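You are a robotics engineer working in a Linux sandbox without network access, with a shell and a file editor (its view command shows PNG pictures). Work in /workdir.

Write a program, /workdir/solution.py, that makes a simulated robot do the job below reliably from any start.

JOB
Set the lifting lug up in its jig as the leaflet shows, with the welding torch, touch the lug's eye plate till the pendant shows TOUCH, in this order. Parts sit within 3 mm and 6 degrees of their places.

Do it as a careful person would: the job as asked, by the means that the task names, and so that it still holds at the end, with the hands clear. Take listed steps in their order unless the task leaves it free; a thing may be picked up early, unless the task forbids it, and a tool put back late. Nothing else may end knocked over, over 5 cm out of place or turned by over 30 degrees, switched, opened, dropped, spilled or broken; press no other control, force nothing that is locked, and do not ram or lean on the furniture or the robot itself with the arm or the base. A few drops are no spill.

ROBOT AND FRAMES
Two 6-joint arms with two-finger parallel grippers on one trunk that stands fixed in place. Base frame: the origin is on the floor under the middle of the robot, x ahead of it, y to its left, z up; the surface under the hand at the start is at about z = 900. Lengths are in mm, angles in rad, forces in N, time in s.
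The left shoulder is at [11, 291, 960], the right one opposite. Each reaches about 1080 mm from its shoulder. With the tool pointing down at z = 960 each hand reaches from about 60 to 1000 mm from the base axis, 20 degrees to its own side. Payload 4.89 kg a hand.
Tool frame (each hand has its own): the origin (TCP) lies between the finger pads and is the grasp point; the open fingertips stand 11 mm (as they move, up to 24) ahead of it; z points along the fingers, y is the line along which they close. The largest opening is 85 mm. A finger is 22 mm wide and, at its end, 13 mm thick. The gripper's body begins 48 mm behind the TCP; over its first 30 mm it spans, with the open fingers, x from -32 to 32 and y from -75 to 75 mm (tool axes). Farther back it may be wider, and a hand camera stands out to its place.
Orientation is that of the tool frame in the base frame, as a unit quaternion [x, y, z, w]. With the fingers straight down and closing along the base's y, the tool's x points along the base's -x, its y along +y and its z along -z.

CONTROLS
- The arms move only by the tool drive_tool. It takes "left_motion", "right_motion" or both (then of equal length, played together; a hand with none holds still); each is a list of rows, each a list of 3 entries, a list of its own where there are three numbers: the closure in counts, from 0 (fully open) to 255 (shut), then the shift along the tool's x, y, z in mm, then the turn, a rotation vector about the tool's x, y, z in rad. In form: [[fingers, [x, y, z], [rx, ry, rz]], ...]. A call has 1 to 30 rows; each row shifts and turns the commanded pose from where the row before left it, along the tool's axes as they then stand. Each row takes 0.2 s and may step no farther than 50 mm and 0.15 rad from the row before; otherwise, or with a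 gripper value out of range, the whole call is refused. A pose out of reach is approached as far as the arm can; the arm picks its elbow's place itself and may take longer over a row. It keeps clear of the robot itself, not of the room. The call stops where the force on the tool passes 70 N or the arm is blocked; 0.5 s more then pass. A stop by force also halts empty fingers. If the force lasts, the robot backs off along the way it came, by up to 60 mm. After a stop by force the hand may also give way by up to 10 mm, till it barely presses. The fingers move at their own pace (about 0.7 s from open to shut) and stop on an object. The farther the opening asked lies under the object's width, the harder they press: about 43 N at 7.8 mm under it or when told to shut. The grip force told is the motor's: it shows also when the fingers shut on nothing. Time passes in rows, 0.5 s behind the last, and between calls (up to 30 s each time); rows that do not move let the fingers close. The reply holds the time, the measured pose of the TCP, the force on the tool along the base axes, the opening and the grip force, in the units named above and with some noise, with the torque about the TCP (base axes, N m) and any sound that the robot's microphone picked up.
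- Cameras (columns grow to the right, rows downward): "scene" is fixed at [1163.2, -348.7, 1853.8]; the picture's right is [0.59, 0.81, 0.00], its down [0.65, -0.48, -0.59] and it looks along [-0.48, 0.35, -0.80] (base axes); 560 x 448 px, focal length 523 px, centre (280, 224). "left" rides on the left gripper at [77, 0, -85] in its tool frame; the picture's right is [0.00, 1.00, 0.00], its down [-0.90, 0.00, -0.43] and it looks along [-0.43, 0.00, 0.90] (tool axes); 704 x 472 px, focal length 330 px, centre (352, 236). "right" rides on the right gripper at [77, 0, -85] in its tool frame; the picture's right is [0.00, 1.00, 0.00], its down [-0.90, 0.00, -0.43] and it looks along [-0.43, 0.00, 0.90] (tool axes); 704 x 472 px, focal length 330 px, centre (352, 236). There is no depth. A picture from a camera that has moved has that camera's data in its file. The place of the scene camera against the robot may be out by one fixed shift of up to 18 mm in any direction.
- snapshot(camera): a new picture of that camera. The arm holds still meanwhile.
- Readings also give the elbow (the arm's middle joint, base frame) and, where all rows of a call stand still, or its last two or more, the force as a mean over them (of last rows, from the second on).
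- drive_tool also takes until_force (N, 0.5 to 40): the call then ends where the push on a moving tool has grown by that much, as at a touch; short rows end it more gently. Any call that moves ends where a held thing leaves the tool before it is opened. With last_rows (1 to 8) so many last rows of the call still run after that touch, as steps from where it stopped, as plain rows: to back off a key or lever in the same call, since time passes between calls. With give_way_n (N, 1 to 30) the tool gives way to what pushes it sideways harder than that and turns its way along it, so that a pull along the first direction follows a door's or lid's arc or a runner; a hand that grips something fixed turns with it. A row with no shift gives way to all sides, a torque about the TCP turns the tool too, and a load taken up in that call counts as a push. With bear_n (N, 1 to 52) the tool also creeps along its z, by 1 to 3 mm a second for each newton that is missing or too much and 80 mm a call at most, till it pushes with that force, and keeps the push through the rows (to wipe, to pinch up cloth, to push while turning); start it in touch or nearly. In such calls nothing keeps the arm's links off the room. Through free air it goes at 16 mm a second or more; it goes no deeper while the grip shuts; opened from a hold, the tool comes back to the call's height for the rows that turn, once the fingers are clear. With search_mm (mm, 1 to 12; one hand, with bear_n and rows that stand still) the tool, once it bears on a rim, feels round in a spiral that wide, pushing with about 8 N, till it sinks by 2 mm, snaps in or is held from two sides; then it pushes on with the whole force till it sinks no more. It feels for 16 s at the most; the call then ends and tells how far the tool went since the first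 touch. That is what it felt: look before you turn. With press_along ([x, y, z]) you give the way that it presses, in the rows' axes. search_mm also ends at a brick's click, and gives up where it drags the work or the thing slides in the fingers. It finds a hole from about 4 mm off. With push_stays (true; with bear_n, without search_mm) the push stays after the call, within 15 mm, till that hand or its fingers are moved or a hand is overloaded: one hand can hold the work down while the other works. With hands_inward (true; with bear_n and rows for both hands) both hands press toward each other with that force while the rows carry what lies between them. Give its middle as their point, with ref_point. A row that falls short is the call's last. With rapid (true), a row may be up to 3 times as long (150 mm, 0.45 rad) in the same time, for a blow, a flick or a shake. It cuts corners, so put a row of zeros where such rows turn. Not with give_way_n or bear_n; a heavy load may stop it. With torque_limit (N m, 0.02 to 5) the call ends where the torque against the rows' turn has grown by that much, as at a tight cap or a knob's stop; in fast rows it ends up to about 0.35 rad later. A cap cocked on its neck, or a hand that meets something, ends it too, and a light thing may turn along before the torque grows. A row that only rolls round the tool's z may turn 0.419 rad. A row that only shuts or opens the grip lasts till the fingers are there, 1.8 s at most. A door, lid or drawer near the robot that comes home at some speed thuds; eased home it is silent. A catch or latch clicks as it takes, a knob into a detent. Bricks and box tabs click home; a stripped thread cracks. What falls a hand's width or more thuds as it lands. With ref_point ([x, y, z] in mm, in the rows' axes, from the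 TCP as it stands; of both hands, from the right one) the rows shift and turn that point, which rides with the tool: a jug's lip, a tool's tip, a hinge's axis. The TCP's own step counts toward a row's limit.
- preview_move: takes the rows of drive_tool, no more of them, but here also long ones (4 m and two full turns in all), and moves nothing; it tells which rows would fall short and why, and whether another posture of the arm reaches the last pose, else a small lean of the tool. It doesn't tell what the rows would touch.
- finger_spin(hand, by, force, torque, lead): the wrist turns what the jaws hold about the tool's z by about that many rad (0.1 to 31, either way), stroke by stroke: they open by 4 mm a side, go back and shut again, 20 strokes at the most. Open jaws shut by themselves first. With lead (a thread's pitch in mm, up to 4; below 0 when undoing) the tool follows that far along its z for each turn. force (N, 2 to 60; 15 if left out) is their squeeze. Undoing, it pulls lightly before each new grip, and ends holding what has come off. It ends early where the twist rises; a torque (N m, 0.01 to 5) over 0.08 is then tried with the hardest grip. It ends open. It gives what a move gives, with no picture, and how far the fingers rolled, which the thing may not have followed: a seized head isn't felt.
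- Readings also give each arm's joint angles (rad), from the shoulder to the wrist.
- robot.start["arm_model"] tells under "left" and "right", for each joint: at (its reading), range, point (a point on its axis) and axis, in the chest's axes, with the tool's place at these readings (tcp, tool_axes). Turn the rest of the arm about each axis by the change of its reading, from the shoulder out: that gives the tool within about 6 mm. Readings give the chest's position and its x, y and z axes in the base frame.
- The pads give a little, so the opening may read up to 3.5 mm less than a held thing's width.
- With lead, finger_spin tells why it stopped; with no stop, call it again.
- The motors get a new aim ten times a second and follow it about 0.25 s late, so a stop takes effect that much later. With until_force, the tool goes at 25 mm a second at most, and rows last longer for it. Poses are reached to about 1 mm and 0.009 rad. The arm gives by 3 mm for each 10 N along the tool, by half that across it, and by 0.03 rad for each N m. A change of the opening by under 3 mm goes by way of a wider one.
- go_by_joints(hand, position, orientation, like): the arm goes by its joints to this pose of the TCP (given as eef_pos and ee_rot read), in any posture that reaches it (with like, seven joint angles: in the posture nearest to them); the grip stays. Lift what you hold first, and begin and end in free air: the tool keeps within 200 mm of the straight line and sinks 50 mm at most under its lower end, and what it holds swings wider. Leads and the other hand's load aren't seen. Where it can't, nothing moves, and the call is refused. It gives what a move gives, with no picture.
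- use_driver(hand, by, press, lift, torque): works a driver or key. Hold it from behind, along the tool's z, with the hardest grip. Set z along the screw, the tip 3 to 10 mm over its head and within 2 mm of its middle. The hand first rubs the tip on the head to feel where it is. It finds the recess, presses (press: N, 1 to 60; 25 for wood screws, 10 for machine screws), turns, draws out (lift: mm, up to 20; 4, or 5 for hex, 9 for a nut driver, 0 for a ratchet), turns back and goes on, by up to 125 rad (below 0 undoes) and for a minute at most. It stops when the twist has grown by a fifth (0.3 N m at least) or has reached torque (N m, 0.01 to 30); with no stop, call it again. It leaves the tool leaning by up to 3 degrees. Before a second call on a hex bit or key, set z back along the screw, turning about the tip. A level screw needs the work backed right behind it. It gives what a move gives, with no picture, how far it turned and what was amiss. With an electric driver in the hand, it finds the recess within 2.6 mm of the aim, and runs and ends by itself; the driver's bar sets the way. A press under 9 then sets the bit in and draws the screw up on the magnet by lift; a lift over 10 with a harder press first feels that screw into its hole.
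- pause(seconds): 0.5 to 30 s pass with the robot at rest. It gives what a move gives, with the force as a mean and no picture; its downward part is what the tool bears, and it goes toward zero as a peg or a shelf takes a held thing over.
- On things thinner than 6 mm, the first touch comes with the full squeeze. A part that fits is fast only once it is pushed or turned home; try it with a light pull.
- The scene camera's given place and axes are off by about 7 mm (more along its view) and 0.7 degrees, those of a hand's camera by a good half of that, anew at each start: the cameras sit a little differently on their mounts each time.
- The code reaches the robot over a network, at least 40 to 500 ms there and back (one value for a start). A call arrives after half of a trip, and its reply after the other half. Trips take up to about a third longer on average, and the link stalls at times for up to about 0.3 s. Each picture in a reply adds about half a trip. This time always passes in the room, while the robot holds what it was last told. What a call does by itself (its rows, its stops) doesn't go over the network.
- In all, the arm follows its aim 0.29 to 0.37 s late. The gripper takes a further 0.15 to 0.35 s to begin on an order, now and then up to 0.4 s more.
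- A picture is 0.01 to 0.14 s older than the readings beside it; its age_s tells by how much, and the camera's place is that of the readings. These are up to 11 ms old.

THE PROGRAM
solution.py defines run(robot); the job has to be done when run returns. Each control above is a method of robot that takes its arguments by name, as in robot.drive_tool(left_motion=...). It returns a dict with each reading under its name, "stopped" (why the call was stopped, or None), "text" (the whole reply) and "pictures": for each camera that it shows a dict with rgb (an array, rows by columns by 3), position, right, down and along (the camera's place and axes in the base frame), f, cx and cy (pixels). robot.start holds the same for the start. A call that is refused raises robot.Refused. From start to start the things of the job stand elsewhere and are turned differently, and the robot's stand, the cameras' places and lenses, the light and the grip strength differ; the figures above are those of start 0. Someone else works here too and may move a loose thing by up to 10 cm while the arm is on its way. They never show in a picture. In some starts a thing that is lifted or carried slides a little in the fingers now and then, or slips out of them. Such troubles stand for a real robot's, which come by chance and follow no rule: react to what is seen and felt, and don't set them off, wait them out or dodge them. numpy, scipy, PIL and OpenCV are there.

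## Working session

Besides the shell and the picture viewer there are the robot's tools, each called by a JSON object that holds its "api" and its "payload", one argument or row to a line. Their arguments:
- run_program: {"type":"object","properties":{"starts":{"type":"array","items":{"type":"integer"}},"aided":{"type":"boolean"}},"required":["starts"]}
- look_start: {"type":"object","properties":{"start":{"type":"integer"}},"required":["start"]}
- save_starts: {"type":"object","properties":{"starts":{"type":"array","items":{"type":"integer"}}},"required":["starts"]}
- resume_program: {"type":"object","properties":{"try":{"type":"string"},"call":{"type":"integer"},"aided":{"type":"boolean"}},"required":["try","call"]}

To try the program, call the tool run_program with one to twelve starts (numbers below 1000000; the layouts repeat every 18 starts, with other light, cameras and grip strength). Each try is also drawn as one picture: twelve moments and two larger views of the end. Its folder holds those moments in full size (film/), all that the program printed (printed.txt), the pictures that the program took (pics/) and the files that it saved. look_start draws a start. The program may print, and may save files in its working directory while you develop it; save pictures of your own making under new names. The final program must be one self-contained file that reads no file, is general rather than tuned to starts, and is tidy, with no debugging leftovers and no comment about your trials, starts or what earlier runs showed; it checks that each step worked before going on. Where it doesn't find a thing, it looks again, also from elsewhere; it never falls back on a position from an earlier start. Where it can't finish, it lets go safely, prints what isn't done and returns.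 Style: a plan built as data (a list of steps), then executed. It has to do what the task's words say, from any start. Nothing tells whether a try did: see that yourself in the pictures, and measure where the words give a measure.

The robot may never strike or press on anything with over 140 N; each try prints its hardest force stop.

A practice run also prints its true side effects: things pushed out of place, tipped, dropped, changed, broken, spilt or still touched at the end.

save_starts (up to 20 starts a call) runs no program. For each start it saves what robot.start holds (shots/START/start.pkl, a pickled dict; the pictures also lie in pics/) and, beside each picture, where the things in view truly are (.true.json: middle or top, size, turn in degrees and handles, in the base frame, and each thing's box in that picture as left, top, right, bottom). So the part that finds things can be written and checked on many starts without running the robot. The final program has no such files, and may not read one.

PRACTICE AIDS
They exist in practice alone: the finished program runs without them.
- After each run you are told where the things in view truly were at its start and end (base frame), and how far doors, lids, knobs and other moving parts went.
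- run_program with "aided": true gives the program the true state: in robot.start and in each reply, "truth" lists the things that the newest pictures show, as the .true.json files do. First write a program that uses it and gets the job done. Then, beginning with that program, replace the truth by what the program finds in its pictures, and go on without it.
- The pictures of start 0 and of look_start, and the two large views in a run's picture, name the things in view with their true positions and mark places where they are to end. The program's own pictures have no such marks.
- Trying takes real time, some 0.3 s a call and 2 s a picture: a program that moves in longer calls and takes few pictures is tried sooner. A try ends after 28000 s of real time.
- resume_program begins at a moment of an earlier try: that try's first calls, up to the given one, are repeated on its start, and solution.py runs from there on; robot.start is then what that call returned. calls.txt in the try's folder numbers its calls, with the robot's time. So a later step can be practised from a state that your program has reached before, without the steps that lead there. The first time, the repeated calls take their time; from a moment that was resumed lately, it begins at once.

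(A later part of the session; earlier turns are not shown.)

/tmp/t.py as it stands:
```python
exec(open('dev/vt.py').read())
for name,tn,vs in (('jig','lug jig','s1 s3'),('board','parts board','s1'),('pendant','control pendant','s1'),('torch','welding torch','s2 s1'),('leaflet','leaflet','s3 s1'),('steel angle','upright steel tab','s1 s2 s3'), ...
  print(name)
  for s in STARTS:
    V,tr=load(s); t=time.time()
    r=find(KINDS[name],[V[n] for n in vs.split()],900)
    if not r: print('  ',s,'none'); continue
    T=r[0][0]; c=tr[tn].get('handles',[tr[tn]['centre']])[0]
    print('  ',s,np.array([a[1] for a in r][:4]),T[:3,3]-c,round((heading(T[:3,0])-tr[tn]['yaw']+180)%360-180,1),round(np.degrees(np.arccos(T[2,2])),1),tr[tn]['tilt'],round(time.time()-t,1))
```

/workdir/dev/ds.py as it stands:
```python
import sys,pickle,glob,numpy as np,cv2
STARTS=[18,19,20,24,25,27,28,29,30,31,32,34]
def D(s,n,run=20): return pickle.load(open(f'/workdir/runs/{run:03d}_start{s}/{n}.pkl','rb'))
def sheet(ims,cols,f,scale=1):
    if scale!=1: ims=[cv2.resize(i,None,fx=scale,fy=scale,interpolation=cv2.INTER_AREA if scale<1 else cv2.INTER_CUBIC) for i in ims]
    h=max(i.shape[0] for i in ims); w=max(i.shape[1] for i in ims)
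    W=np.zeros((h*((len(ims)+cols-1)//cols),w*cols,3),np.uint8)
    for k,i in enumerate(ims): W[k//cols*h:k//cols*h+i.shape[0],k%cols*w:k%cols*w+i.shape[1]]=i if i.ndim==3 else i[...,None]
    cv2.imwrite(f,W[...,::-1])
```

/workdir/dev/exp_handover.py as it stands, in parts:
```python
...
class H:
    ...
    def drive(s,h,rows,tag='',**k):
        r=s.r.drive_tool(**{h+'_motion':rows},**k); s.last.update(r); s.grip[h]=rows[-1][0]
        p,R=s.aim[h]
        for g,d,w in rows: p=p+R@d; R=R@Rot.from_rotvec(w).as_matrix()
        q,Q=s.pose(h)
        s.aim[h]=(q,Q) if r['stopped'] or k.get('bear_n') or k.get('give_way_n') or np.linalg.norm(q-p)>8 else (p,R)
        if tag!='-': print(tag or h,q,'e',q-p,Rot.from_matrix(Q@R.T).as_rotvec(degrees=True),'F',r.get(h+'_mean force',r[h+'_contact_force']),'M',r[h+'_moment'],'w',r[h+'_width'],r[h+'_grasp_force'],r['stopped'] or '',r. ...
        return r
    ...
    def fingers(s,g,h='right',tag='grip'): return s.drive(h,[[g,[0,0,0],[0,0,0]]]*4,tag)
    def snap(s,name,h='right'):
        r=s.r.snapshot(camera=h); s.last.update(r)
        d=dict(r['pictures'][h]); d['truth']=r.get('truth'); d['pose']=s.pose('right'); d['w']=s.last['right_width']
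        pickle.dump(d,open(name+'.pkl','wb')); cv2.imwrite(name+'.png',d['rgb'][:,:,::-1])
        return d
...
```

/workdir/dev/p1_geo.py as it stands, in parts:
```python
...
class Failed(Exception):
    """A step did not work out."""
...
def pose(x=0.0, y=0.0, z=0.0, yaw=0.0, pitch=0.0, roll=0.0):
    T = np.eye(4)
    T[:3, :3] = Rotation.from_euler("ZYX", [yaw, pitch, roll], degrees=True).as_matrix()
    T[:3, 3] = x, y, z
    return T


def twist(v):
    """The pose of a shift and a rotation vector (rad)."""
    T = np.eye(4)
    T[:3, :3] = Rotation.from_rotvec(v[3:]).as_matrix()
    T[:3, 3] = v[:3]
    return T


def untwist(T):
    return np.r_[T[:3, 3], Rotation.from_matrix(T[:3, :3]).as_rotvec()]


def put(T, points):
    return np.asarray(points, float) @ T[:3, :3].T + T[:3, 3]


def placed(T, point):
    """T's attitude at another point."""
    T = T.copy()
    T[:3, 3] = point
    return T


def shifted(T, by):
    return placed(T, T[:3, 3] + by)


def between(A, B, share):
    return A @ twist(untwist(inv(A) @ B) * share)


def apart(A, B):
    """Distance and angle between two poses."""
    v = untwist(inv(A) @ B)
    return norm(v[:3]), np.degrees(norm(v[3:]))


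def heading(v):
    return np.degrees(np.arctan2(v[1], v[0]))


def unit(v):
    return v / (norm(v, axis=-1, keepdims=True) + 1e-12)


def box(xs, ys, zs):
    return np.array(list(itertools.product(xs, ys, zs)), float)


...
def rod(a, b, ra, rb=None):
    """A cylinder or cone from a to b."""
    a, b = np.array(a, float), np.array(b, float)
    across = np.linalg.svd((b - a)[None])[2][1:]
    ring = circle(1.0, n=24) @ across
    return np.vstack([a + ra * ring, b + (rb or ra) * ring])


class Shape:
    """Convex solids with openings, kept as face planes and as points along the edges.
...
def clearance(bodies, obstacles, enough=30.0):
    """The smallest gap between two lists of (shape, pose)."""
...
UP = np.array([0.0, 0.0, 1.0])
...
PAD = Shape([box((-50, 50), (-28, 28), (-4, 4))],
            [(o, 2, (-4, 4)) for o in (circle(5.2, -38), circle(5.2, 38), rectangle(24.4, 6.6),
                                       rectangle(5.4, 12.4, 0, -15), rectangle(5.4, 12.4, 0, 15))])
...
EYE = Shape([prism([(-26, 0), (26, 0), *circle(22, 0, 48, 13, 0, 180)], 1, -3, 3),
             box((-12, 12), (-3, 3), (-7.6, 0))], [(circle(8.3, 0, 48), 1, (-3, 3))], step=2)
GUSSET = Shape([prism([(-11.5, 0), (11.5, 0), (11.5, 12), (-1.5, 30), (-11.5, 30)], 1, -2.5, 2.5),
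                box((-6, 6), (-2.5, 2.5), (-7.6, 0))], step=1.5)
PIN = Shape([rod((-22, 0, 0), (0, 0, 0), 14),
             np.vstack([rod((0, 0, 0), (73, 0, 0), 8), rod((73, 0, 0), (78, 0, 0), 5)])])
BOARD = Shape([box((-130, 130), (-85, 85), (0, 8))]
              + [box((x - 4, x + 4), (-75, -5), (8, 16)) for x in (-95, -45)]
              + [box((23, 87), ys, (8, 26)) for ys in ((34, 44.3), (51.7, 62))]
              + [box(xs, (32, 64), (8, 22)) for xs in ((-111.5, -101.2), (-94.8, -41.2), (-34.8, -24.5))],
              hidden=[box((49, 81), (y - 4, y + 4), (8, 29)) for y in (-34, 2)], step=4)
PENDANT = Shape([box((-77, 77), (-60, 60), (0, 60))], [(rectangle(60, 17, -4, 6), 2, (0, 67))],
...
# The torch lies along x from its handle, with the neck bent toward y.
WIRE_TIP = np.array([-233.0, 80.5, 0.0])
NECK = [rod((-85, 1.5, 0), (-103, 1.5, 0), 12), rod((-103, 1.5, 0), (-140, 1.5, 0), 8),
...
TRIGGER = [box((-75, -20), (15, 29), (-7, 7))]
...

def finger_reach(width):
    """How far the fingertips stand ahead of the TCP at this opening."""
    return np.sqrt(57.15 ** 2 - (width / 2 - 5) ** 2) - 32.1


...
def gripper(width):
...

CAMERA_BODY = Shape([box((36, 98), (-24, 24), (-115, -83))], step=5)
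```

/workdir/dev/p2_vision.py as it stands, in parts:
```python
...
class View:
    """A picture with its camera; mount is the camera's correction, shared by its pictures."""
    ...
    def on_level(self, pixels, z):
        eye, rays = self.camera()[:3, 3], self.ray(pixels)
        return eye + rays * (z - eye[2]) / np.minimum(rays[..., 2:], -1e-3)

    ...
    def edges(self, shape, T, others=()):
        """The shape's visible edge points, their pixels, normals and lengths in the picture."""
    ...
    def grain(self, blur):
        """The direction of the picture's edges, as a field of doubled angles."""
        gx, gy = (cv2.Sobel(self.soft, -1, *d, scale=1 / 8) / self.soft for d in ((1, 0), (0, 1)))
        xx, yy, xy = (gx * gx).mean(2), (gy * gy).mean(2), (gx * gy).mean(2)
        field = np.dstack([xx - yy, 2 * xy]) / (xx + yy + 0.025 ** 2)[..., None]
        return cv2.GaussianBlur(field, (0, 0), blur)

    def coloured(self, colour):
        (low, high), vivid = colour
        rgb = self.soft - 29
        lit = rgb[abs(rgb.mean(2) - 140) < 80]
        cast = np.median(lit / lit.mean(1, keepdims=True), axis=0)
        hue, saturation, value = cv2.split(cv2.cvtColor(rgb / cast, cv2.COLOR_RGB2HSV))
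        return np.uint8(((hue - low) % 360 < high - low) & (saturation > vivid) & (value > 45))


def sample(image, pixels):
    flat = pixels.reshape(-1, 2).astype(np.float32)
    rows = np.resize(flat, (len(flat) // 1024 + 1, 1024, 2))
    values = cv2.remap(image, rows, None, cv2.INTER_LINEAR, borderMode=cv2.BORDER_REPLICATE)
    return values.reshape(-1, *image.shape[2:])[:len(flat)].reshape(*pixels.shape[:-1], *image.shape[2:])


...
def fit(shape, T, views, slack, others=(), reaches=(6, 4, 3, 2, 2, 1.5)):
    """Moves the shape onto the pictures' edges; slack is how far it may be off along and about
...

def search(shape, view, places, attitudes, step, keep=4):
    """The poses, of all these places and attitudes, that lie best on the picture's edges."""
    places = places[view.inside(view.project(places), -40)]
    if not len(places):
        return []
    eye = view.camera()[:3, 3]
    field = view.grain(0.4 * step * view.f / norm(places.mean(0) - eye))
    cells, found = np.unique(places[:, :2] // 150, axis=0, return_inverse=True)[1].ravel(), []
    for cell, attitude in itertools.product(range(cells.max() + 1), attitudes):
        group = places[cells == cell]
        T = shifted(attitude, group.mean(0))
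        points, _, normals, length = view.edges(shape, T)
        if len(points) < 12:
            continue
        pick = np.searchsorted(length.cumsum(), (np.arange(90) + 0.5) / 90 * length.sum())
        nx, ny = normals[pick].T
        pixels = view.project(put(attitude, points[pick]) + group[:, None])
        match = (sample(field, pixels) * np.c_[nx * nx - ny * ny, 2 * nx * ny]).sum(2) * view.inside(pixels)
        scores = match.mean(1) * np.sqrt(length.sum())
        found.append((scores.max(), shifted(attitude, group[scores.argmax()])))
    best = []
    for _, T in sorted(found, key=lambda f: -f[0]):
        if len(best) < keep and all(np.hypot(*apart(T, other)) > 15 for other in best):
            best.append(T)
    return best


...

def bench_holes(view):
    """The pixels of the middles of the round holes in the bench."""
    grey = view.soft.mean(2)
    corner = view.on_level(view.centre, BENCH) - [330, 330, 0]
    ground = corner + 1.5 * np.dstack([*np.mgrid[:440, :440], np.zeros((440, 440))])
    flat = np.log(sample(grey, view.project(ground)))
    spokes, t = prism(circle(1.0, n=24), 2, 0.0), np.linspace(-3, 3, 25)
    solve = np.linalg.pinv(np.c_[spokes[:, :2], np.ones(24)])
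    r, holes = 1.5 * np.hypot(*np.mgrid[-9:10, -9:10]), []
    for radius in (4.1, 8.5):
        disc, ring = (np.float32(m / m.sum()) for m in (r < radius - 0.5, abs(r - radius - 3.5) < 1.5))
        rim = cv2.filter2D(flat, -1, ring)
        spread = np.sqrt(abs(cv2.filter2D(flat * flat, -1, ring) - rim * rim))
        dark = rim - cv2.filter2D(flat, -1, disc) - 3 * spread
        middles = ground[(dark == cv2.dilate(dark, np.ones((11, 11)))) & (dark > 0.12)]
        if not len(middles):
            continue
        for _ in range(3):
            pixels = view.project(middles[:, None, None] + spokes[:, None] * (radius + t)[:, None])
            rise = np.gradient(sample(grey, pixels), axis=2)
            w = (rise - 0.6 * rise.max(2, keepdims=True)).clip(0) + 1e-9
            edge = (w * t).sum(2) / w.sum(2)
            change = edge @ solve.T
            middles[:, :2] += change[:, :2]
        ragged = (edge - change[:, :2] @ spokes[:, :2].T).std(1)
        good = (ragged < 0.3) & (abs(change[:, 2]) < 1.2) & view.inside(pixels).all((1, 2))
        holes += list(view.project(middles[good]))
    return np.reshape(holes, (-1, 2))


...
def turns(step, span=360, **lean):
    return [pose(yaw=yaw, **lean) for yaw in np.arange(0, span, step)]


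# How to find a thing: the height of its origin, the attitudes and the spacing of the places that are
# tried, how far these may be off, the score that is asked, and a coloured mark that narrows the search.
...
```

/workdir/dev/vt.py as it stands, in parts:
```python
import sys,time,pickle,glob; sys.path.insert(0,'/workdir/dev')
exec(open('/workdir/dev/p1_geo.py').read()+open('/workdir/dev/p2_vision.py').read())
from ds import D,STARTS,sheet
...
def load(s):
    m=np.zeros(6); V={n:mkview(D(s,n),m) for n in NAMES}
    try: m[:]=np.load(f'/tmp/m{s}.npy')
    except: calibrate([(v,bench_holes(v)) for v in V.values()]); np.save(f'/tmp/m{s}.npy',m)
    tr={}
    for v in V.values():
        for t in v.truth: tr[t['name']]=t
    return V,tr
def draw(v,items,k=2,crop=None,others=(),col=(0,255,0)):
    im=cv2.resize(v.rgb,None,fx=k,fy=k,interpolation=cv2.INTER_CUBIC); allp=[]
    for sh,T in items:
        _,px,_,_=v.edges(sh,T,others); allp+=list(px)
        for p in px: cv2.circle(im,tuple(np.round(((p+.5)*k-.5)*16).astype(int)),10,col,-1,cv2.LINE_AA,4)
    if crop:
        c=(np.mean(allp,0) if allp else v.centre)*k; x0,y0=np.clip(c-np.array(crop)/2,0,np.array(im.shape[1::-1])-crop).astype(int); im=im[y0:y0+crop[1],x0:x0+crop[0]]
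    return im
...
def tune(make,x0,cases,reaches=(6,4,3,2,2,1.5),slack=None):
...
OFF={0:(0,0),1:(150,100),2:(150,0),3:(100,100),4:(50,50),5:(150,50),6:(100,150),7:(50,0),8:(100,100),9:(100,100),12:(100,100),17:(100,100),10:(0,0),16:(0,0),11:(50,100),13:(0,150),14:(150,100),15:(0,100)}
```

```bash
cd /workdir; python3 - <<'E'
s=open('dev/p2_vision.py').read()
a=s.index('def search('); b=s.index('def bench_holes')
s=s[:a]+'''def search(shape, view, places, attitudes, step, keep=5):
    """The poses, of all these places and attitudes, that lie best on the picture's edges."""
    camera, found = view.camera(), []
    field = view.grain(0.4 * step * view.f / norm(places.mean(0) - camera[:3, 3]))
    field[[0, -1]] = field[:, [0, -1]] = 0
    cells = np.unique((places[:, :2] - places[:, :2].min(0)) // 180, axis=0, return_inverse=True)[1].ravel()
    for cell, attitude in itertools.product(range(cells.max() + 1), attitudes):
        group = places[cells == cell]
        points, _, normals, length = view.edges(shape, shifted(attitude, group.mean(0)))
        if len(points) < 12:
            continue
        pick = np.searchsorted(length.cumsum(), (np.arange(90) + 0.5) / 90 * length.sum())
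        nx, ny = normals[pick].T
        x, y, z = (np.float32(put(inv(camera), group).T)[..., None]
                   + np.float32(put(attitude, points[pick]) @ camera[:3, :3]).T[:, None])
        u, v = (np.float32(q / z.clip(1) * view.f + c) for q, c in zip((x, y), view.centre))
        match = cv2.remap(field, u, v, cv2.INTER_LINEAR).reshape(len(group), -1)
        scores = match @ np.c_[nx * nx - ny * ny, 2 * nx * ny].ravel() * np.sqrt(length.sum())
        found.append((scores.max(), shifted(attitude, group[scores.argmax()])))
    best = []
    for _, T in sorted(found, key=lambda f: -f[0]):
        if len(best) < keep and all(np.hypot(*apart(T, other)) > 15 for other in best):
            best.append(T)
    return best


'''+s[b:]
a=s.index('    def coloured('); b=s.index('def sample(')
s=s[:a]+'''    def coloured(self, colour):
        """The pixels of this colour, measured against the picture's usual colour."""
        rgb = self.soft - 29
        lit = rgb[abs(rgb.mean(2) - 140) < 80]
        cast = np.median(lit / lit.mean(1, keepdims=True), axis=0)
        hue, saturation, value = cv2.split(cv2.cvtColor(rgb / cast, cv2.COLOR_RGB2HSV))
        low, high = colour.hue
        mask = ((hue - low) % 360 <= high - low) & (saturation >= colour.vivid) & (value > colour.bright)
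        return cv2.morphologyEx(np.uint8(mask), cv2.MORPH_OPEN, np.ones((5, 5)))


'''+s[b:]
a=s.index('# How to find a thing')
s=s[:a]+'''Colour = namedtuple("Colour", "hue vivid bright")
YELLOW, WOOD, GREEN = Colour((42, 66), 0.45, 60), Colour((22, 55), 0.1, 110), Colour((60, 100), 0.5, 50)
COPPER, BLUISH, PALE = Colour((15, 40), 0.4, 60), Colour((200, 235), 0.18, 70), Colour((0, 360), 0.0, 130)

# How to find a thing: a point of it with its colour and height over the bench, the attitudes and the
# spacing of the places that are tried, how far these may be off, and the score that is asked.
Kind = namedtuple("Kind", "shape point colour height attitudes step slack good")
FLAT = (6, 6, 0.3, 0.05, 0.05, 6)
KINDS = {
    "jig": Kind(JIG, (0, 46, 92), YELLOW, 92, turns(5), 5, FLAT, 0.62),
    "board": Kind(BOARD, (0, 45, 8), WOOD, 8, turns(4), 6, FLAT, 0.5),
    "pendant": Kind(PENDANT, (-4, 6, 67), GREEN, 67, turns(5), 5, FLAT, 0.55),
    "torch": Kind(TORCH, (-208, 54, 0), COPPER, 17, turns(3), 4, (6, 6, 1, 3, 1, 6), 0.55),
    "leaflet": Kind(LEAFLET, (170, 40, 3), PALE, 3, turns(5), 12, (12, 12, 0.3, 0.05, 0.05, 4), 0.45),
    "steel angle": Kind(ANGLE, (0, -40, 9), BLUISH, 9, turns(5), 8, FLAT, 0.55),
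    "pad": Kind(PAD, (22, 0, 4), BLUISH, 20, turns(8, 180), 4, (6, 6, 8, 15, 15, 6), 0.6),
}


def find(kind, views, level, others=(), near=None):
    """The best poses of a thing in these pictures, with their scores. It is searched for in the first."""
    view = views[0]
    mask = cv2.dilate(view.coloured(kind.colour), np.ones((7, 7)))
    places = view.on_level(np.argwhere(mask)[:, ::-1], level + kind.height)
    middle, radius = near or (view.camera()[:3, 3], 550)
    places = places[norm((places - middle)[:, :2], axis=1) < radius]
    if not len(places):
        return []
    places[:, :2] = np.round(places[:, :2] / kind.step) * kind.step
    attitudes = [A @ pose(*np.negative(kind.point)) for A in kind.attitudes]
    guesses = search(kind.shape, view, np.unique(places.round(3), axis=0), attitudes, kind.step)
    reaches = (kind.step + 2, 5, 4, 3, 2, 2, 1.5)
    return sorted((fit(kind.shape, T, views, kind.slack, others, reaches) for T in guesses), key=lambda f: -f[1])
'''
open('dev/p2_vision.py','w').write(s)
E
sed -i "s/^print(name)//" /tmp/t.py; OMP_NUM_THREADS=1 timeout 560 python3 -u /tmp/t.py
```

```text
jig
   18 [0.89 0.88 0.42 0.37] [  0.48   1.06 -46.08] -0.0 0.0 0 1.0
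   19 [0.85 0.44 0.42 0.37] [ -0.5   -0.86 -46.07] 0.1 0.0 0 1.3
   20 [0.89 0.48 0.44 0.4 ] [ -0.19   0.41 -45.98] 0.1 0.0 0 1.7
   24 [0.82 0.82 0.43 0.35] [ -0.05  -0.   -46.13] 0.1 0.0 0 1.6
   25 [0.86 0.6  0.48 0.37] [  0.88   0.72 -46.04] 0.1 0.0 0 1.6
   27 [0.89 0.89 0.43 0.37] [  0.36  -1.23 -46.  ] -0.2 0.0 0 1.4
   28 [0.84 0.84 0.36 0.3 ] [ -0.51  -0.86 -46.08] 0.5 0.0 0 1.3
   29 [0.89 0.88 0.88 0.41] [ -0.09   0.92 -46.06] 0.0 0.0 0 1.4
   30 [0.87 0.87 0.87 0.39] [ -1.17  -0.23 -46.04] -0.1 0.0 0 1.1
   31 [0.85 0.85 0.58 0.55] [  0.12  -1.1  -45.98] 0.3 0.0 0 1.1
   32 [0.82 0.82 0.82 0.43] [ -0.31   0.99 -46.14] 0.3 0.0 0 1.4
   34 [0.86 0.86 0.42 0.31] [  0.82  -0.21 -46.07] 0.1 0.0 0 1.0
board
   18 [0.69 0.46 0.33 0.33] [  0.56   1.09 -15.1 ] 0.2 0.0 0 4.8
   19 [0.67 0.37 0.31 0.31] [ -0.07  -0.85 -15.04] 0.0 0.0 0 5.7
   20 [0.71 0.71 0.4  0.29] [ -0.07   0.26 -15.04] -0.0 0.0 0 4.6
   24 [0.66 0.35 0.35 0.33] [ -0.23  -0.49 -15.07] -0.0 0.0 0 6.1
   25 [0.69 0.47 0.39 0.35] [ -0.05  -0.01 -15.05] 0.4 0.0 0 5.1
   27 [0.69 0.32 0.31 0.31] [  0.49  -0.69 -15.07] -0.2 0.0 0 4.3
   28 [0.65 0.41 0.4  0.38] [ -0.04  -0.37 -15.06] 0.1 0.0 0 4.3
   29 [0.74 0.35 0.33 0.3 ] [ -0.02   0.58 -15.05] 0.0 0.0 0 4.3
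   30 [0.74 0.48 0.41 0.32] [ -0.51  -0.53 -15.04] -0.1 0.0 0 5.4
   31 [0.74 0.74 0.31 0.28] [  0.14  -1.02 -15.11] 0.1 0.0 0 3.9
   32 [0.7  0.34 0.31 0.27] [  0.11   0.12 -15.06] -0.0 0.0 0 5.0
   34 [0.61 0.37 0.34 0.31] [  0.39  -0.27 -15.06] 0.2 0.0 0 4.5
pendant
   18 [0.76 0.71 0.59 0.48] [-10.02  -0.19 -32.99] 0.1 0.0 0 0.5
   19 [0.7  0.69 0.67 0.51] [-10.48  -0.34 -33.  ] -0.1 0.0 0 0.5
   20 none
   24 [0.82 0.78 0.54 0.53] [-10.28   0.06 -33.03] 0.0 0.0 0 0.5
   25 [0.77 0.71 0.66 0.47] [ -8.99  -1.23 -33.02] -0.1 0.0 0 0.5
   27 [0.82 0.8  0.63 0.61] [ -9.33  -0.28 -33.01] 0.0 0.0 0 0.5
   28 [0.71 0.65 0.53 0.51] [-10.38  -1.5  -33.  ] 0.1 0.0 0 0.5
   29 [0.85 0.82 0.62 0.61] [ -9.74   1.03 -33.03] 0.0 0.0 0 0.5
   30 [0.82 0.8  0.64 0.62] [-10.2   -0.14 -33.02] 0.1 0.0 0 0.6
   31 [0.82 0.77 0.58 0.56] [-10.08  -0.53 -33.02] 0.1 0.0 0 0.5
   32 [0.73 0.73 0.69 0.48] [-10.21   0.99 -33.01] 0.2 0.0 0 0.5
   34 [0.64 0.64 0.55 0.46] [ -9.58  -1.19 -33.02] 0.1 0.0 0 0.5
torch
   18 [0.69 0.54 0.51 0.48] [1.51 1.01 0.19] -45.4 1.5 90 1.0
   19 [0.68 0.53 0.51 0.42] [ 0.75 -1.2   0.19] -45.0 1.7 90 1.0
   20 [0.7  0.58 0.58 0.55] [1.82 1.08 0.09] -45.1 2.2 90 1.1
   24 [0.73 0.6  0.58 0.54] [ 1.75 -0.61  0.02] -45.4 1.1 90 1.0
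   25 [0.74 0.62 0.55 0.52] [1.73 0.67 0.13] -45.2 1.8 90 1.1
   27 [0.69 0.58 0.57 0.52] [ 2.3  -1.63  0.14] -45.3 1.3 90 1.0
   28 [0.65 0.53 0.48 0.43] [-0.28 -2.36  0.  ] -44.4 0.1 90 1.0
   29 [0.69 0.6  0.55 0.47] [ 2.17 -0.03 -0.03] -45.3 0.8 90 1.0
   30 [0.71 0.61 0.6  0.57] [ 1.46 -0.6   0.06] -45.3 1.2 90 1.0
   31 [0.64 0.55 0.47 0.42] [-0.18 -2.05  0.  ] -44.6 0.5 90 1.0
   32 [0.68 0.55 0.54 0.47] [ 1.26  0.4  -0.04] -45.0 0.9 90 1.1
   34 [0.56 0.43 0.41 0.38] [ 0.21 -1.85 -0.  ] -44.3 0.3 90 1.0
leaflet
   18 [0.61 0.61 0.61 0.33] [   2.03    1.02 -132.94] -1.0 0.0 0 6.5
   19 [0.59 0.59 0.59 0.34] [   2.35   -0.71 -133.01] 0.2 0.0 0 5.3
   20 [0.62 0.54 0.41 0.39] [   2.76    1.49 -132.9 ] -0.6 0.0 0 7.8
   24 [0.63 0.61 0.48 0.4 ] [   0.23   -0.72 -132.92] 0.1 0.0 0 8.0
   25 [0.62 0.61 0.4  0.36] [   3.32    1.26 -132.95] -0.9 0.0 0 6.7
   27 [0.6  0.6  0.6  0.43] [   1.45    1.11 -132.92] 0.3 0.0 0 6.4
   28 [0.59 0.44 0.34 0.29] [   1.08    0.37 -132.94] -0.7 0.0 0 6.3
   29 [0.65 0.65 0.46 0.38] [   2.28    1.31 -132.99] -0.5 0.0 0 6.4
   30 [0.66 0.66 0.53 0.44] [   2.36    0.36 -133.01] -0.1 0.0 0 6.6
   31 [0.66 0.66 0.66 0.43] [   2.12   -1.27 -132.99] -0.0 0.0 0 6.6
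   32 [0.57 0.57 0.39 0.33] [   3.71    0.93 -133.  ] -0.7 0.0 0 7.8
   34 [0.53 0.53 0.26 0.26] [   1.85   -0.53 -132.99] -0.5 0.0 0 6.4
steel angle
   18 [0.79 0.54 0.52 0.5 ] [  0.07   1.02 -28.91] 0.2 0.0 0 3.2
   19 [0.69 0.69 0.6  0.54] [ -0.98  -1.78 -28.96] -0.1 0.0 0 4.2
   20 [0.74 0.49 0.37 0.36] [ -0.28   0.56 -28.9 ] 0.2 0.0 0 3.5
   24 [0.83 0.83 0.67 0.49] [ -0.77  -1.56 -28.84] 0.1 0.0 0 4.7
   25 [0.8  0.54 0.51 0.48] [ -0.01  -0.18 -28.84] 0.1 0.0 0 4.9
   27 [0.79 0.65 0.65 0.62] [  0.15  -1.73 -28.8 ] 0.1 0.0 0 4.3
   28 [0.74 0.53 0.48 0.4 ] [ -0.58  -0.48 -28.96] 0.2 0.0 0 4.3
   29 [0.79 0.62 0.6  0.46] [ -0.34   0.34 -28.87] 0.1 0.0 0 5.6
   30 [0.79 0.79 0.67 0.62] [ -1.25  -1.13 -28.91] 0.1 0.0 0 5.1
   31 [0.79 0.69 0.64 0.46] [ -0.69  -2.1  -29.  ] 0.1 0.0 0 4.0
   32 [0.61 0.58 0.56 0.41] [ -0.89 -28.34 -28.92] -0.1 0.0 0 5.7
   34 [0.7  0.43 0.4  0.37] [  0.12  -0.51 -29.02] 0.1 0.0 0 4.6
pad
   18 [0.82 0.57 0.55 0.47] [-0.56 -0.08 -3.53] -179.2 4.7 6 1.4
   19 [0.81 0.46 0.45 0.33] [-0.09 -0.82 -1.28] 0.0 11.9 13 1.4
   20 [0.86 0.85 0.62 0.59] [-0.47  0.48 -2.41] 179.9 8.2 14 1.3
   24 [0.87 0.63 0.54 0.52] [-0.19 -0.01 -1.43] 0.3 1.2 0 1.8
   25 [0.91 0.61 0.54 0.46] [-0.77 -0.46 -3.58] -180.0 6.3 0 1.6
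   27 [0.86 0.53 0.53 0.52] [ 0.5  -0.68 -1.02] 179.9 1.7 0 1.8
   28 [0.83 0.83 0.56 0.49] [-1.15 -0.86 -2.62] 0.4 2.6 0 2.0
   29 [0.63 0.62 0.6  0.51] [ 299.37 -197.99   -2.25] -178.4 8.8 30 1.7
   30 [0.92 0.55 0.55 0.51] [-0.56 -0.16 -1.13] 179.6 6.1 8 1.6
   31 [0.82 0.55 0.52 0.51] [-0.49 -3.96  6.35] -0.3 2.2 0 1.5
   32 [0.9  0.5  0.45 0.35] [ 0.23  0.53 -0.1 ] -0.4 3.6 7 1.4
   34 [0.77 0.55 0.49 0.47] [-0.2   0.06 -2.15] 179.4 19.4 20 1.5
```

```bash
cd /workdir; sed -i 's/BLUISH, 20, turns(8, 180), 4/BLUISH, 20, TIPPED, 4/; s/^FLAT = (6, 6, 0.3, 0.05, 0.05, 6)/FLAT = (6, 6, 0.3, 0.05, 0.05, 6)\nTIPPED = turns(8, 180) + turns(8, roll=27) + turns(8, pitch=18)/' dev/p2_vision.py; cat > /tmp/t.py <<'E'
exec(open('dev/vt.py').read())
ims=[]
for s in STARTS:
    V,tr=load(s); t=time.time()
    r=find(KINDS['pad'],[V['s1']],900); c=tr['slotted pad']
    B,_=fit(BOARD,pose(*tr['parts board']['centre'][:2],900,-90),[V['b1'],V['p2']],FLAT)
    cl=[V['p1'],V['p2']]
    T,sc=fit(PAD,r[0][0],cl,KINDS['pad'].slack,reaches=(10,8,6,4,3,2,2,1.5)); T2,_=fit(PAD,T,cl+[V['b1']],KINDS['pad'].slack)
    o=f"{s} {np.array([a[1] for a in r][:3])} {sc:.2f} {T[:3,3]-c['centre']} tilt {np.degrees(np.arccos(T[2,2])):.1f} {c['tilt']} d3 {np.array(apart(T,T2))}"
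    vs=[V['b1'],V['p2'],V['p1']]; items=[]
    for sh,L,sl in ((EYE,pose(55,48,17.6),(4,.5,.3,3,2,1.5)),(GUSSET,pose(-38,48,18,90),(3,.5,.3,3,2,1.5)),(GUSSET,pose(-98,48,18,90),(3,.5,.3,3,2,1.5)),(PIN,pose(65,-52,30,90),(5,1,.5,0,1,2))):
        P,sc=fit(sh,B@L,vs,sl,[(BOARD,B),(PAD,T)],(4,3,2,2,1.5)); u=untwist(inv(B@L)@P); o+=f"\n     {sc:.2f} {u[:3]} {np.degrees(u[3:])}"*(s in(18,19,32,34)); items.append((sh,P))
    print(o)
    if s in(34,29): ims+=[draw(V['p2'],items+[(PAD,T)],2.5,(880,640),[(BOARD,B)]),draw(V['p1'],items+[(PAD,T)],2.5,(880,640),[(BOARD,B)])]
sheet(ims,2,'/tmp/a.png')
data={s:load(s) for s in STARTS}
cs=[(pose(850+OFF[s%18][0],129+OFF[s%18][1],917,73),[data[s][0][n] for n in 't1 s2 s3'.split()]) for s in STARTS if s not in(18,19,30)]
def mk(p):
    n=unit(np.array([p[8]-p[6],p[9]-p[7],0])); a=np.array([p[6],p[7],0]); b=np.array([p[8],p[9],0])
    return Shape([np.vstack([rod(a,b-n*28,p[10]),rod(b-n*28,b,p[11])])],rounded=[rod((-85,p[0],0),(-103,p[0],0),p[1]),rod((-103,p[0],0),(-140,p[0],0),p[2]),rod((-140,p[0],0),(-157,p[3],0),p[2]),rod((-157,p[3],0),(-177,p[4],0),p[2]),rod((-85,p[12],0),(70,p[13],0),p[5])],hidden=TRIGGER,step=3.1)
print(tune(mk,[1.5,12,8,6,21,17,-177,21,-227,74.5,11.5,8.2,0,0],cs,(4,3,2,2,1.5)))
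E
OMP_NUM_THREADS=1 timeout 560 python3 -u /tmp/t.py
```

```text
18 [0.83 0.82 0.82] 0.84 [ 0.36  0.56 -0.25] tilt 6.7 6 d3 [0.26 0.17]
     0.83 [-0.2  -0.1   0.16] [ 0.12  0.68 -0.55]
     0.73 [-0.01 -0.23  0.09] [0.33 0.73 0.08]
     0.74 [-0.14 -0.09  0.08] [0.31 0.56 0.33]
     0.78 [-0.09  0.46 -0.04] [ 0.   -0.76  0.19]
19 [0.81 0.8  0.79] 0.90 [-0.37 -1.09  0.57] tilt 13.0 13 d3 [0.3 0.2]
     0.73 [-0.96  0.02  0.03] [ 0.41  0.67 -0.23]
     0.77 [ 0.18 -0.1   0.06] [-0.21  0.48 -0.17]
     0.74 [ 0.17 -0.35  0.02] [-0.93  0.33 -0.15]
     0.74 [0.01 0.64 0.24] [ 0.   -0.76  0.35]
20 [0.86 0.85 0.85] 0.85 [-0.53  0.42  0.14] tilt 13.9 14 d3 [0.15 0.16]
24 [0.87 0.87 0.87] 0.91 [-0.23 -0.27 -0.46] tilt 0.2 0 d3 [0.05 0.09]
25 [0.91 0.9  0.9 ] 0.90 [0.09 0.23 0.34] tilt 0.1 0 d3 [0.11 0.06]
27 [0.87 0.86 0.86] 0.86 [ 0.33 -0.68  0.53] tilt 0.1 0 d3 [0.29 0.2 ]
28 [0.83 0.83 0.82] 0.83 [-0.02 -0.11 -0.01] tilt 0.4 0 d3 [0.14 0.15]
29 [0.84 0.62 0.6 ] 0.85 [-0.42  0.32  0.47] tilt 29.4 30 d3 [0.36 0.22]
30 [0.93 0.93 0.93] 0.90 [-0.48 -0.05  0.15] tilt 7.7 8 d3 [0.14 0.17]
31 [0.82 0.78 0.77] 0.90 [-0.25 -0.68  0.23] tilt 0.1 0 d3 [0.01 0.08]
32 [0.9 0.9 0.9] 0.85 [-0.03  0.83  0.28] tilt 6.4 7 d3 [0.28 0.18]
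     0.78 [-0.21  0.18  0.05] [ 0.14  0.74 -0.83]
     0.75 [ 0.19 -0.23  0.01] [-0.15  0.64 -0.14]
     0.72 [ 0.15 -0.03  0.04] [-0.24  0.74 -0.08]
     0.74 [0.08 0.32 0.  ] [-0.   -0.66  0.25]
34 [0.77 0.77 0.58] 0.81 [0.11 0.35 0.02] tilt 20.5 20 d3 [0.37 0.15]
     0.69 [ 0.1  -0.03  0.03] [ 0.41  0.1  -0.59]
     0.72 [-0.24 -0.07  0.03] [ 0.5   0.75 -0.08]
     0.71 [-0.21 -0.12  0.04] [-0.07  0.76 -0.19]
     0.68 [-0.41  0.72 -0.13] [ 0.   -0.4  -0.02]
[  -0.23   11.72    7.86    4.82   23.23   17.58 -175.64   22.68 -227.16   74.45   11.95    8.49   -0.84   -0.32]
```

View /tmp/a.png

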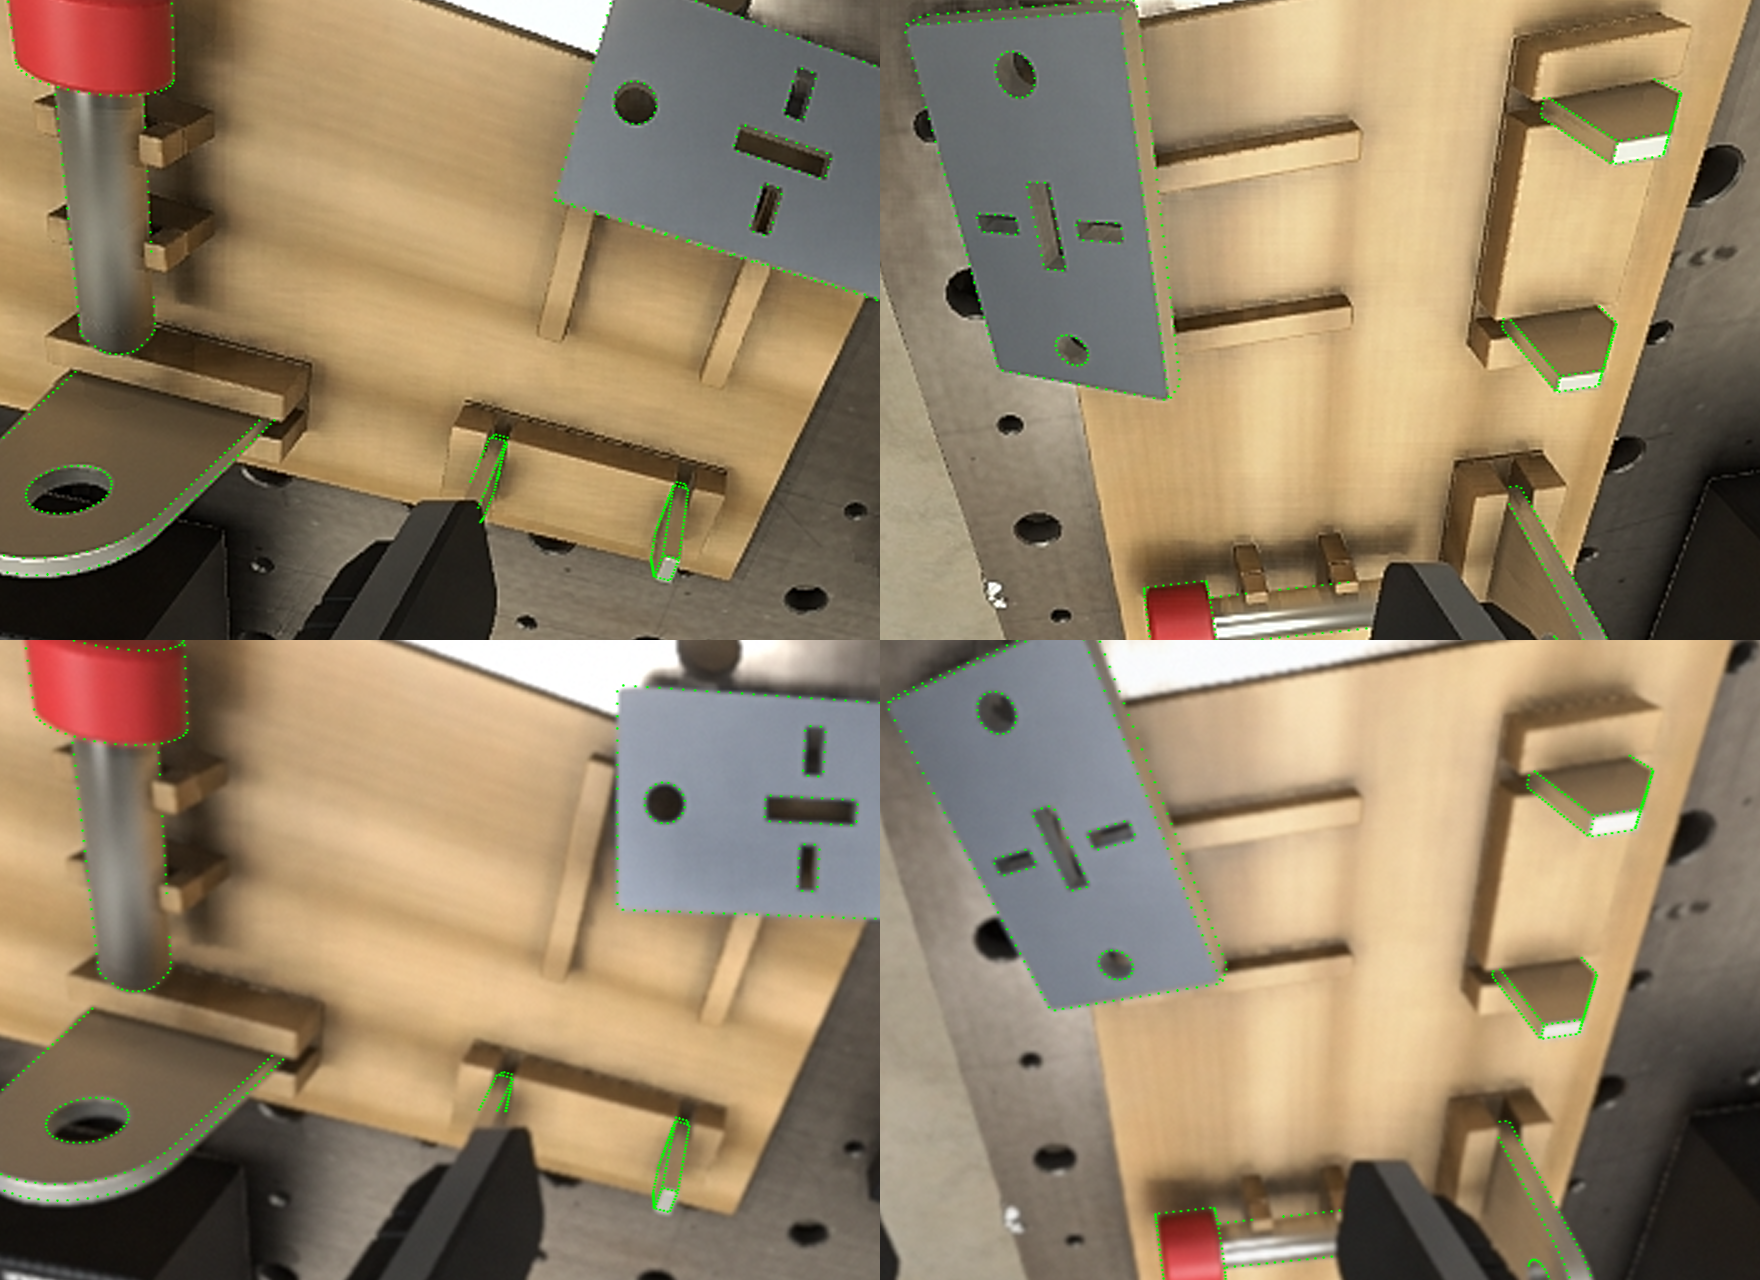

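```bash
cd /workdir
python3 - <<'E'
s=open('dev/p1_geo.py').read()
a=s.index('WIRE_TIP ='); b=s.index('def finger_reach')
s=s[:a]+'''WIRE_TIP = np.array([-233.2, 80.5, 0.0])
TORCH = Shape([np.vstack([rod((-175.6, 22.7, 0), (-207.4, 54.6, 0), 12), rod((-207.4, 54.6, 0), (-227.2, 74.5, 0), 8.5)])],
              rounded=[rod((-85, 0, 0), (70, 0, 0), 17.5), rod((-85, 0, 0), (-103, 0, 0), 11.7),
                       rod((-103, 0, 0), (-142, 0, 0), 8), rod((-142, 0, 0), (-157, 5, 0), 8),
                       rod((-157, 5, 0), (-175.6, 22.7, 0), 8)],
              hidden=[box((-75, -20), (15, 29), (-7, 7)), rod((70, 0, 0), (135, 0, 0), 14)])
TABLE = Shape([box((250, 1300), (-700, 900), (-40, 0))], step=2000)


'''+s[b:]
s=s.replace("for y in (-34, 2)], step=4)","for y in (-35, -4)], step=4)").replace("box((49, 81), (y - 4, y + 4), (8, 29))","box((50, 80), (y - 4, y + 4), (8, 29))")
s=s.replace("CAMERA_BODY = Shape([box((36, 98), (-24, 24), (-115, -83))], step=5)","CAMERA_BODY = Shape([box((36, 100), (-24, 24), (-117, -81))], step=5)")
open('dev/p1_geo.py','w').write(s)
E
cat > dev/p3_motion.py <<'E'


# ---------------------------------------------------------------- moving

SHUT = 255
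LENS = pose(77, 0, -85)


class Dropped(Failed):
    """The held thing has left the fingers."""


def pointing(point, yaw, lean=0.0, roll=0.0):
    """A tool pose with the fingers down, leaning toward the yaw's direction and rolled about it."""
    return pose(*point, yaw) @ pose(roll=-roll) @ pose(pitch=180 - lean)


def watching(point, distance, yaw, tilt):
    """The tool pose from which its camera sees the point above the fingers."""
    return pointing(point, yaw, tilt - 13) @ pose(pitch=-13) @ pose(z=-distance) @ pose(pitch=13) @ inv(LENS)


def back(T, distance):
    return T @ pose(z=-distance)


class Hand:
    """One arm with its gripper and camera."""

    def __init__(self, cell, side):
        self.cell, self.side = cell, side
        self.mirror = np.array([1.0, 1.0 if side == "right" else -1.0, 1.0])
        self.closure = self.counts(self.width)
        self.load = None
        self.mount, self.sightings = np.zeros(6), []

    def reading(self, name):
        return self.cell.readings[f"{self.side}_{name}"]

    @property
    def pose(self):
        return twist(np.r_[self.reading("eef_pos"), Rotation.from_quat(self.reading("ee_rot")).as_rotvec()])

    @property
    def width(self):
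        return self.reading("width")

    @property
    def force(self):
        return np.array(self.reading("contact_force"))

    @staticmethod
    def counts(width):
        return int(np.clip(round(3 * (85 - width)), 0, SHUT))

    def posture(self, T):
        """For a tool pose: balls (middle, radius) that fill the arm, its stretch and its wrist's angle."""
        x, y, z = (T[:3, :3] * self.mirror[:, None] * self.mirror).T
        base, wrist = np.array([60.0, -420.0, 960.0]), T[:3, 3] * self.mirror - 242 * z
        swing = heading(wrist - base) - np.degrees(np.arcsin(min(1, 134 / norm((wrist - base)[:2]))))
        out, side = pose(yaw=swing)[:3, :2].T
        link = unit(np.cross(z, side))
        forearm = wrist - 100 * link - 134 * side
        stretch = norm(forearm - base)
        rise = np.arctan2((forearm - base)[2], (forearm - base) @ out) + np.arccos(
            np.clip((stretch ** 2 + 425 ** 2 - 392 ** 2) / (850 * stretch), -1, 1))
        elbow = base + 425 * (np.cos(rise) * out + np.sin(rise) * UP)
        links = [(base + 138 * side, elbow + 138 * side, 58), (elbow, elbow + 150 * side, 62), (elbow, forearm, 46),
                 (forearm - 10 * side, forearm + 134 * side, 46), (wrist - 120 * link, wrist, 46),
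                 (wrist - 25 * z, wrist + 110 * z, 44)]
        balls = np.vstack([np.c_[np.linspace(a, b, int(norm(b - a) / 30) + 2) * self.mirror,
                                 np.full(int(norm(b - a) / 30) + 2, r)] for a, b, r in links])
        return balls, stretch, self.mirror[1] * np.degrees(np.arctan2(-link @ y, -link @ x))

    def reaches(self, T):
        _, stretch, angle = self.posture(T)
        return 220 < stretch < 803 and abs(angle) < 171

    def bulk(self, T):
        hand = np.array([[80, 0, -99, 30], [-44, 0, -108, 28], [0, 55, -50, 24], [0, -55, -50, 24],
                         [0, 55, -80, 24], [0, -55, -80, 24], [0, 0, -75, 38], [0, 0, -10, 28]], float)
        return np.vstack([self.posture(T)[0], np.c_[put(T, hand[:, :3]), hand[:, 3]]])

    def gap(self, T, obstacles, width=None, load=None, enough=30.0):
        """The room between the arm at this pose, with what it holds, and the obstacles."""
        bodies = [(gripper(round(self.width if width is None else width)), T), (CAMERA_BODY, T)]
        if load:
            bodies.append((load.shape, T @ load.pose))
        balls = self.posture(T)[0]
        arm = [(shape.distance(put(inv(P), balls[:, :3])) - balls[:, 3]).min() for shape, P in obstacles]
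        return clearance(bodies, obstacles, min([enough, *arm]))

    def gap_to_other(self, T):
        other = self.cell.left if self is self.cell.right else self.cell.right
        a, b = self.bulk(T), other.bulk(other.pose)
        return (norm(a[:, None, :3] - b[:, :3], axis=2) - a[:, 3:] - b[:, 3]).min()

    def line(self, A, B, step, turn):
        """Poses along a straight line; the tool turns the way that keeps the wrist in its range."""
        angles = np.unwrap([self.posture(between(A, B, s))[2] for s in np.linspace(0, 1, 7)], period=360)
        extra = 360 * round((angles[-1] - self.posture(B)[2]) / 360)
        at = lambda s: between(A, B, s) @ pose(yaw=extra * s)
        angle = max(apart(at(s), at(s + 0.1))[1] for s in np.arange(10) / 10) * 10
        n = int(max(apart(A, B)[0] / step, angle / turn)) + 1
        return [at(s) for s in np.linspace(0, 1, n + 1)]

    def drive(self, steps, **options):
        """Plays these shifts and turns; tells whether something stopped them."""
        rows = [[self.closure, v[:3].tolist(), v[3:].tolist()] for v in steps]
        for first in range(0, len(rows), 30):
            reply = self.cell.call("drive_tool", **{self.side + "_motion": rows[first:first + 30]}, **options)
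            if self.load and self.width < self.load.width - 3.5:
                self.load = None
                raise Dropped("the thing slipped out of the fingers")
            if reply["stopped"]:
                return True
        return False

    def rest(self, rows=3, **options):
        return self.drive(np.zeros((rows, 6)), **options)

    def move(self, *way, step=45.0, turn=7.5, **options):
        """Goes through these poses in straight lines; tells whether something stopped it."""
        poses = [self.pose]
        for T in way:
            poses += self.line(poses[-1], T, step, turn)[1:]
        steps = [untwist(inv(a) @ b) for a, b in zip(poses, poses[1:])]
        return self.drive(steps + [np.zeros(6)] * 2, **options)

    def go(self, *way, **options):
        """Moves through free air."""
        if self.move(*way, **options) or apart(self.pose, way[-1])[0] > 20:
            raise Failed(f"the {self.side} arm did not get where it was sent")

    def settle(self, T, within=0.5):
        for _ in range(5):
            distance, angle = apart(self.pose, T)
            if distance < within and angle < 0.7 * within:
                break
            self.move(between(self.pose, T, 0.8))

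    def route(self, T, obstacles):
        """A way to T that keeps clear of the obstacles and of the other arm, or None."""
        A = self.pose
        room = lambda P: min(self.gap(P, obstacles, load=self.load), self.gap_to_other(P) - 15)
        needed = min(15, room(A) - 1, room(T) - 1)
        raised = lambda P, z: shifted(P, UP * max(0, z - P[2, 3]))
        aside = pointing(self.mirror * [400, -250, 1250], 0)
        ways = [[raised(A, z), raised(T, z), T] for z in (0, 1050, 1110, 1200, 1300)]
        ways += [[raised(A, z), placed(A, aside[:3, 3]), placed(T, aside[:3, 3]), raised(T, z), T] for z in (1110, 1250)]
        for way in ways:
            poses = (P for a, b in zip([A, *way], way) for P in self.line(a, b, 20, 10)[1:])
            if all(self.posture(P)[1] < 808 and room(P) > needed for P in poses):
                return way
        return None

    def travel(self, T, obstacles):
        way = self.route(T, obstacles)
        if not way:
            raise Failed(f"there is no free way for the {self.side} arm")
        self.go(*way, step=30 if self.load else 45)

    def open(self, width):
        self.load, self.closure = None, self.counts(width)
        self.rest(4)

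    def shut(self):
        self.closure = SHUT
        self.rest(5)

    def look(self):
        picture = self.cell.call("snapshot", camera=self.side)["pictures"][self.side]
        hands = [(gripper(round(h.width)), h.pose) for h in (self.cell.right, self.cell.left)]
        view = View(picture, self.mount, hands)
        if len(self.sightings) < 12 and not self.load:
            self.sightings.append((view, bench_holes(view)))
        return view
E
```

```text
(no output)
```

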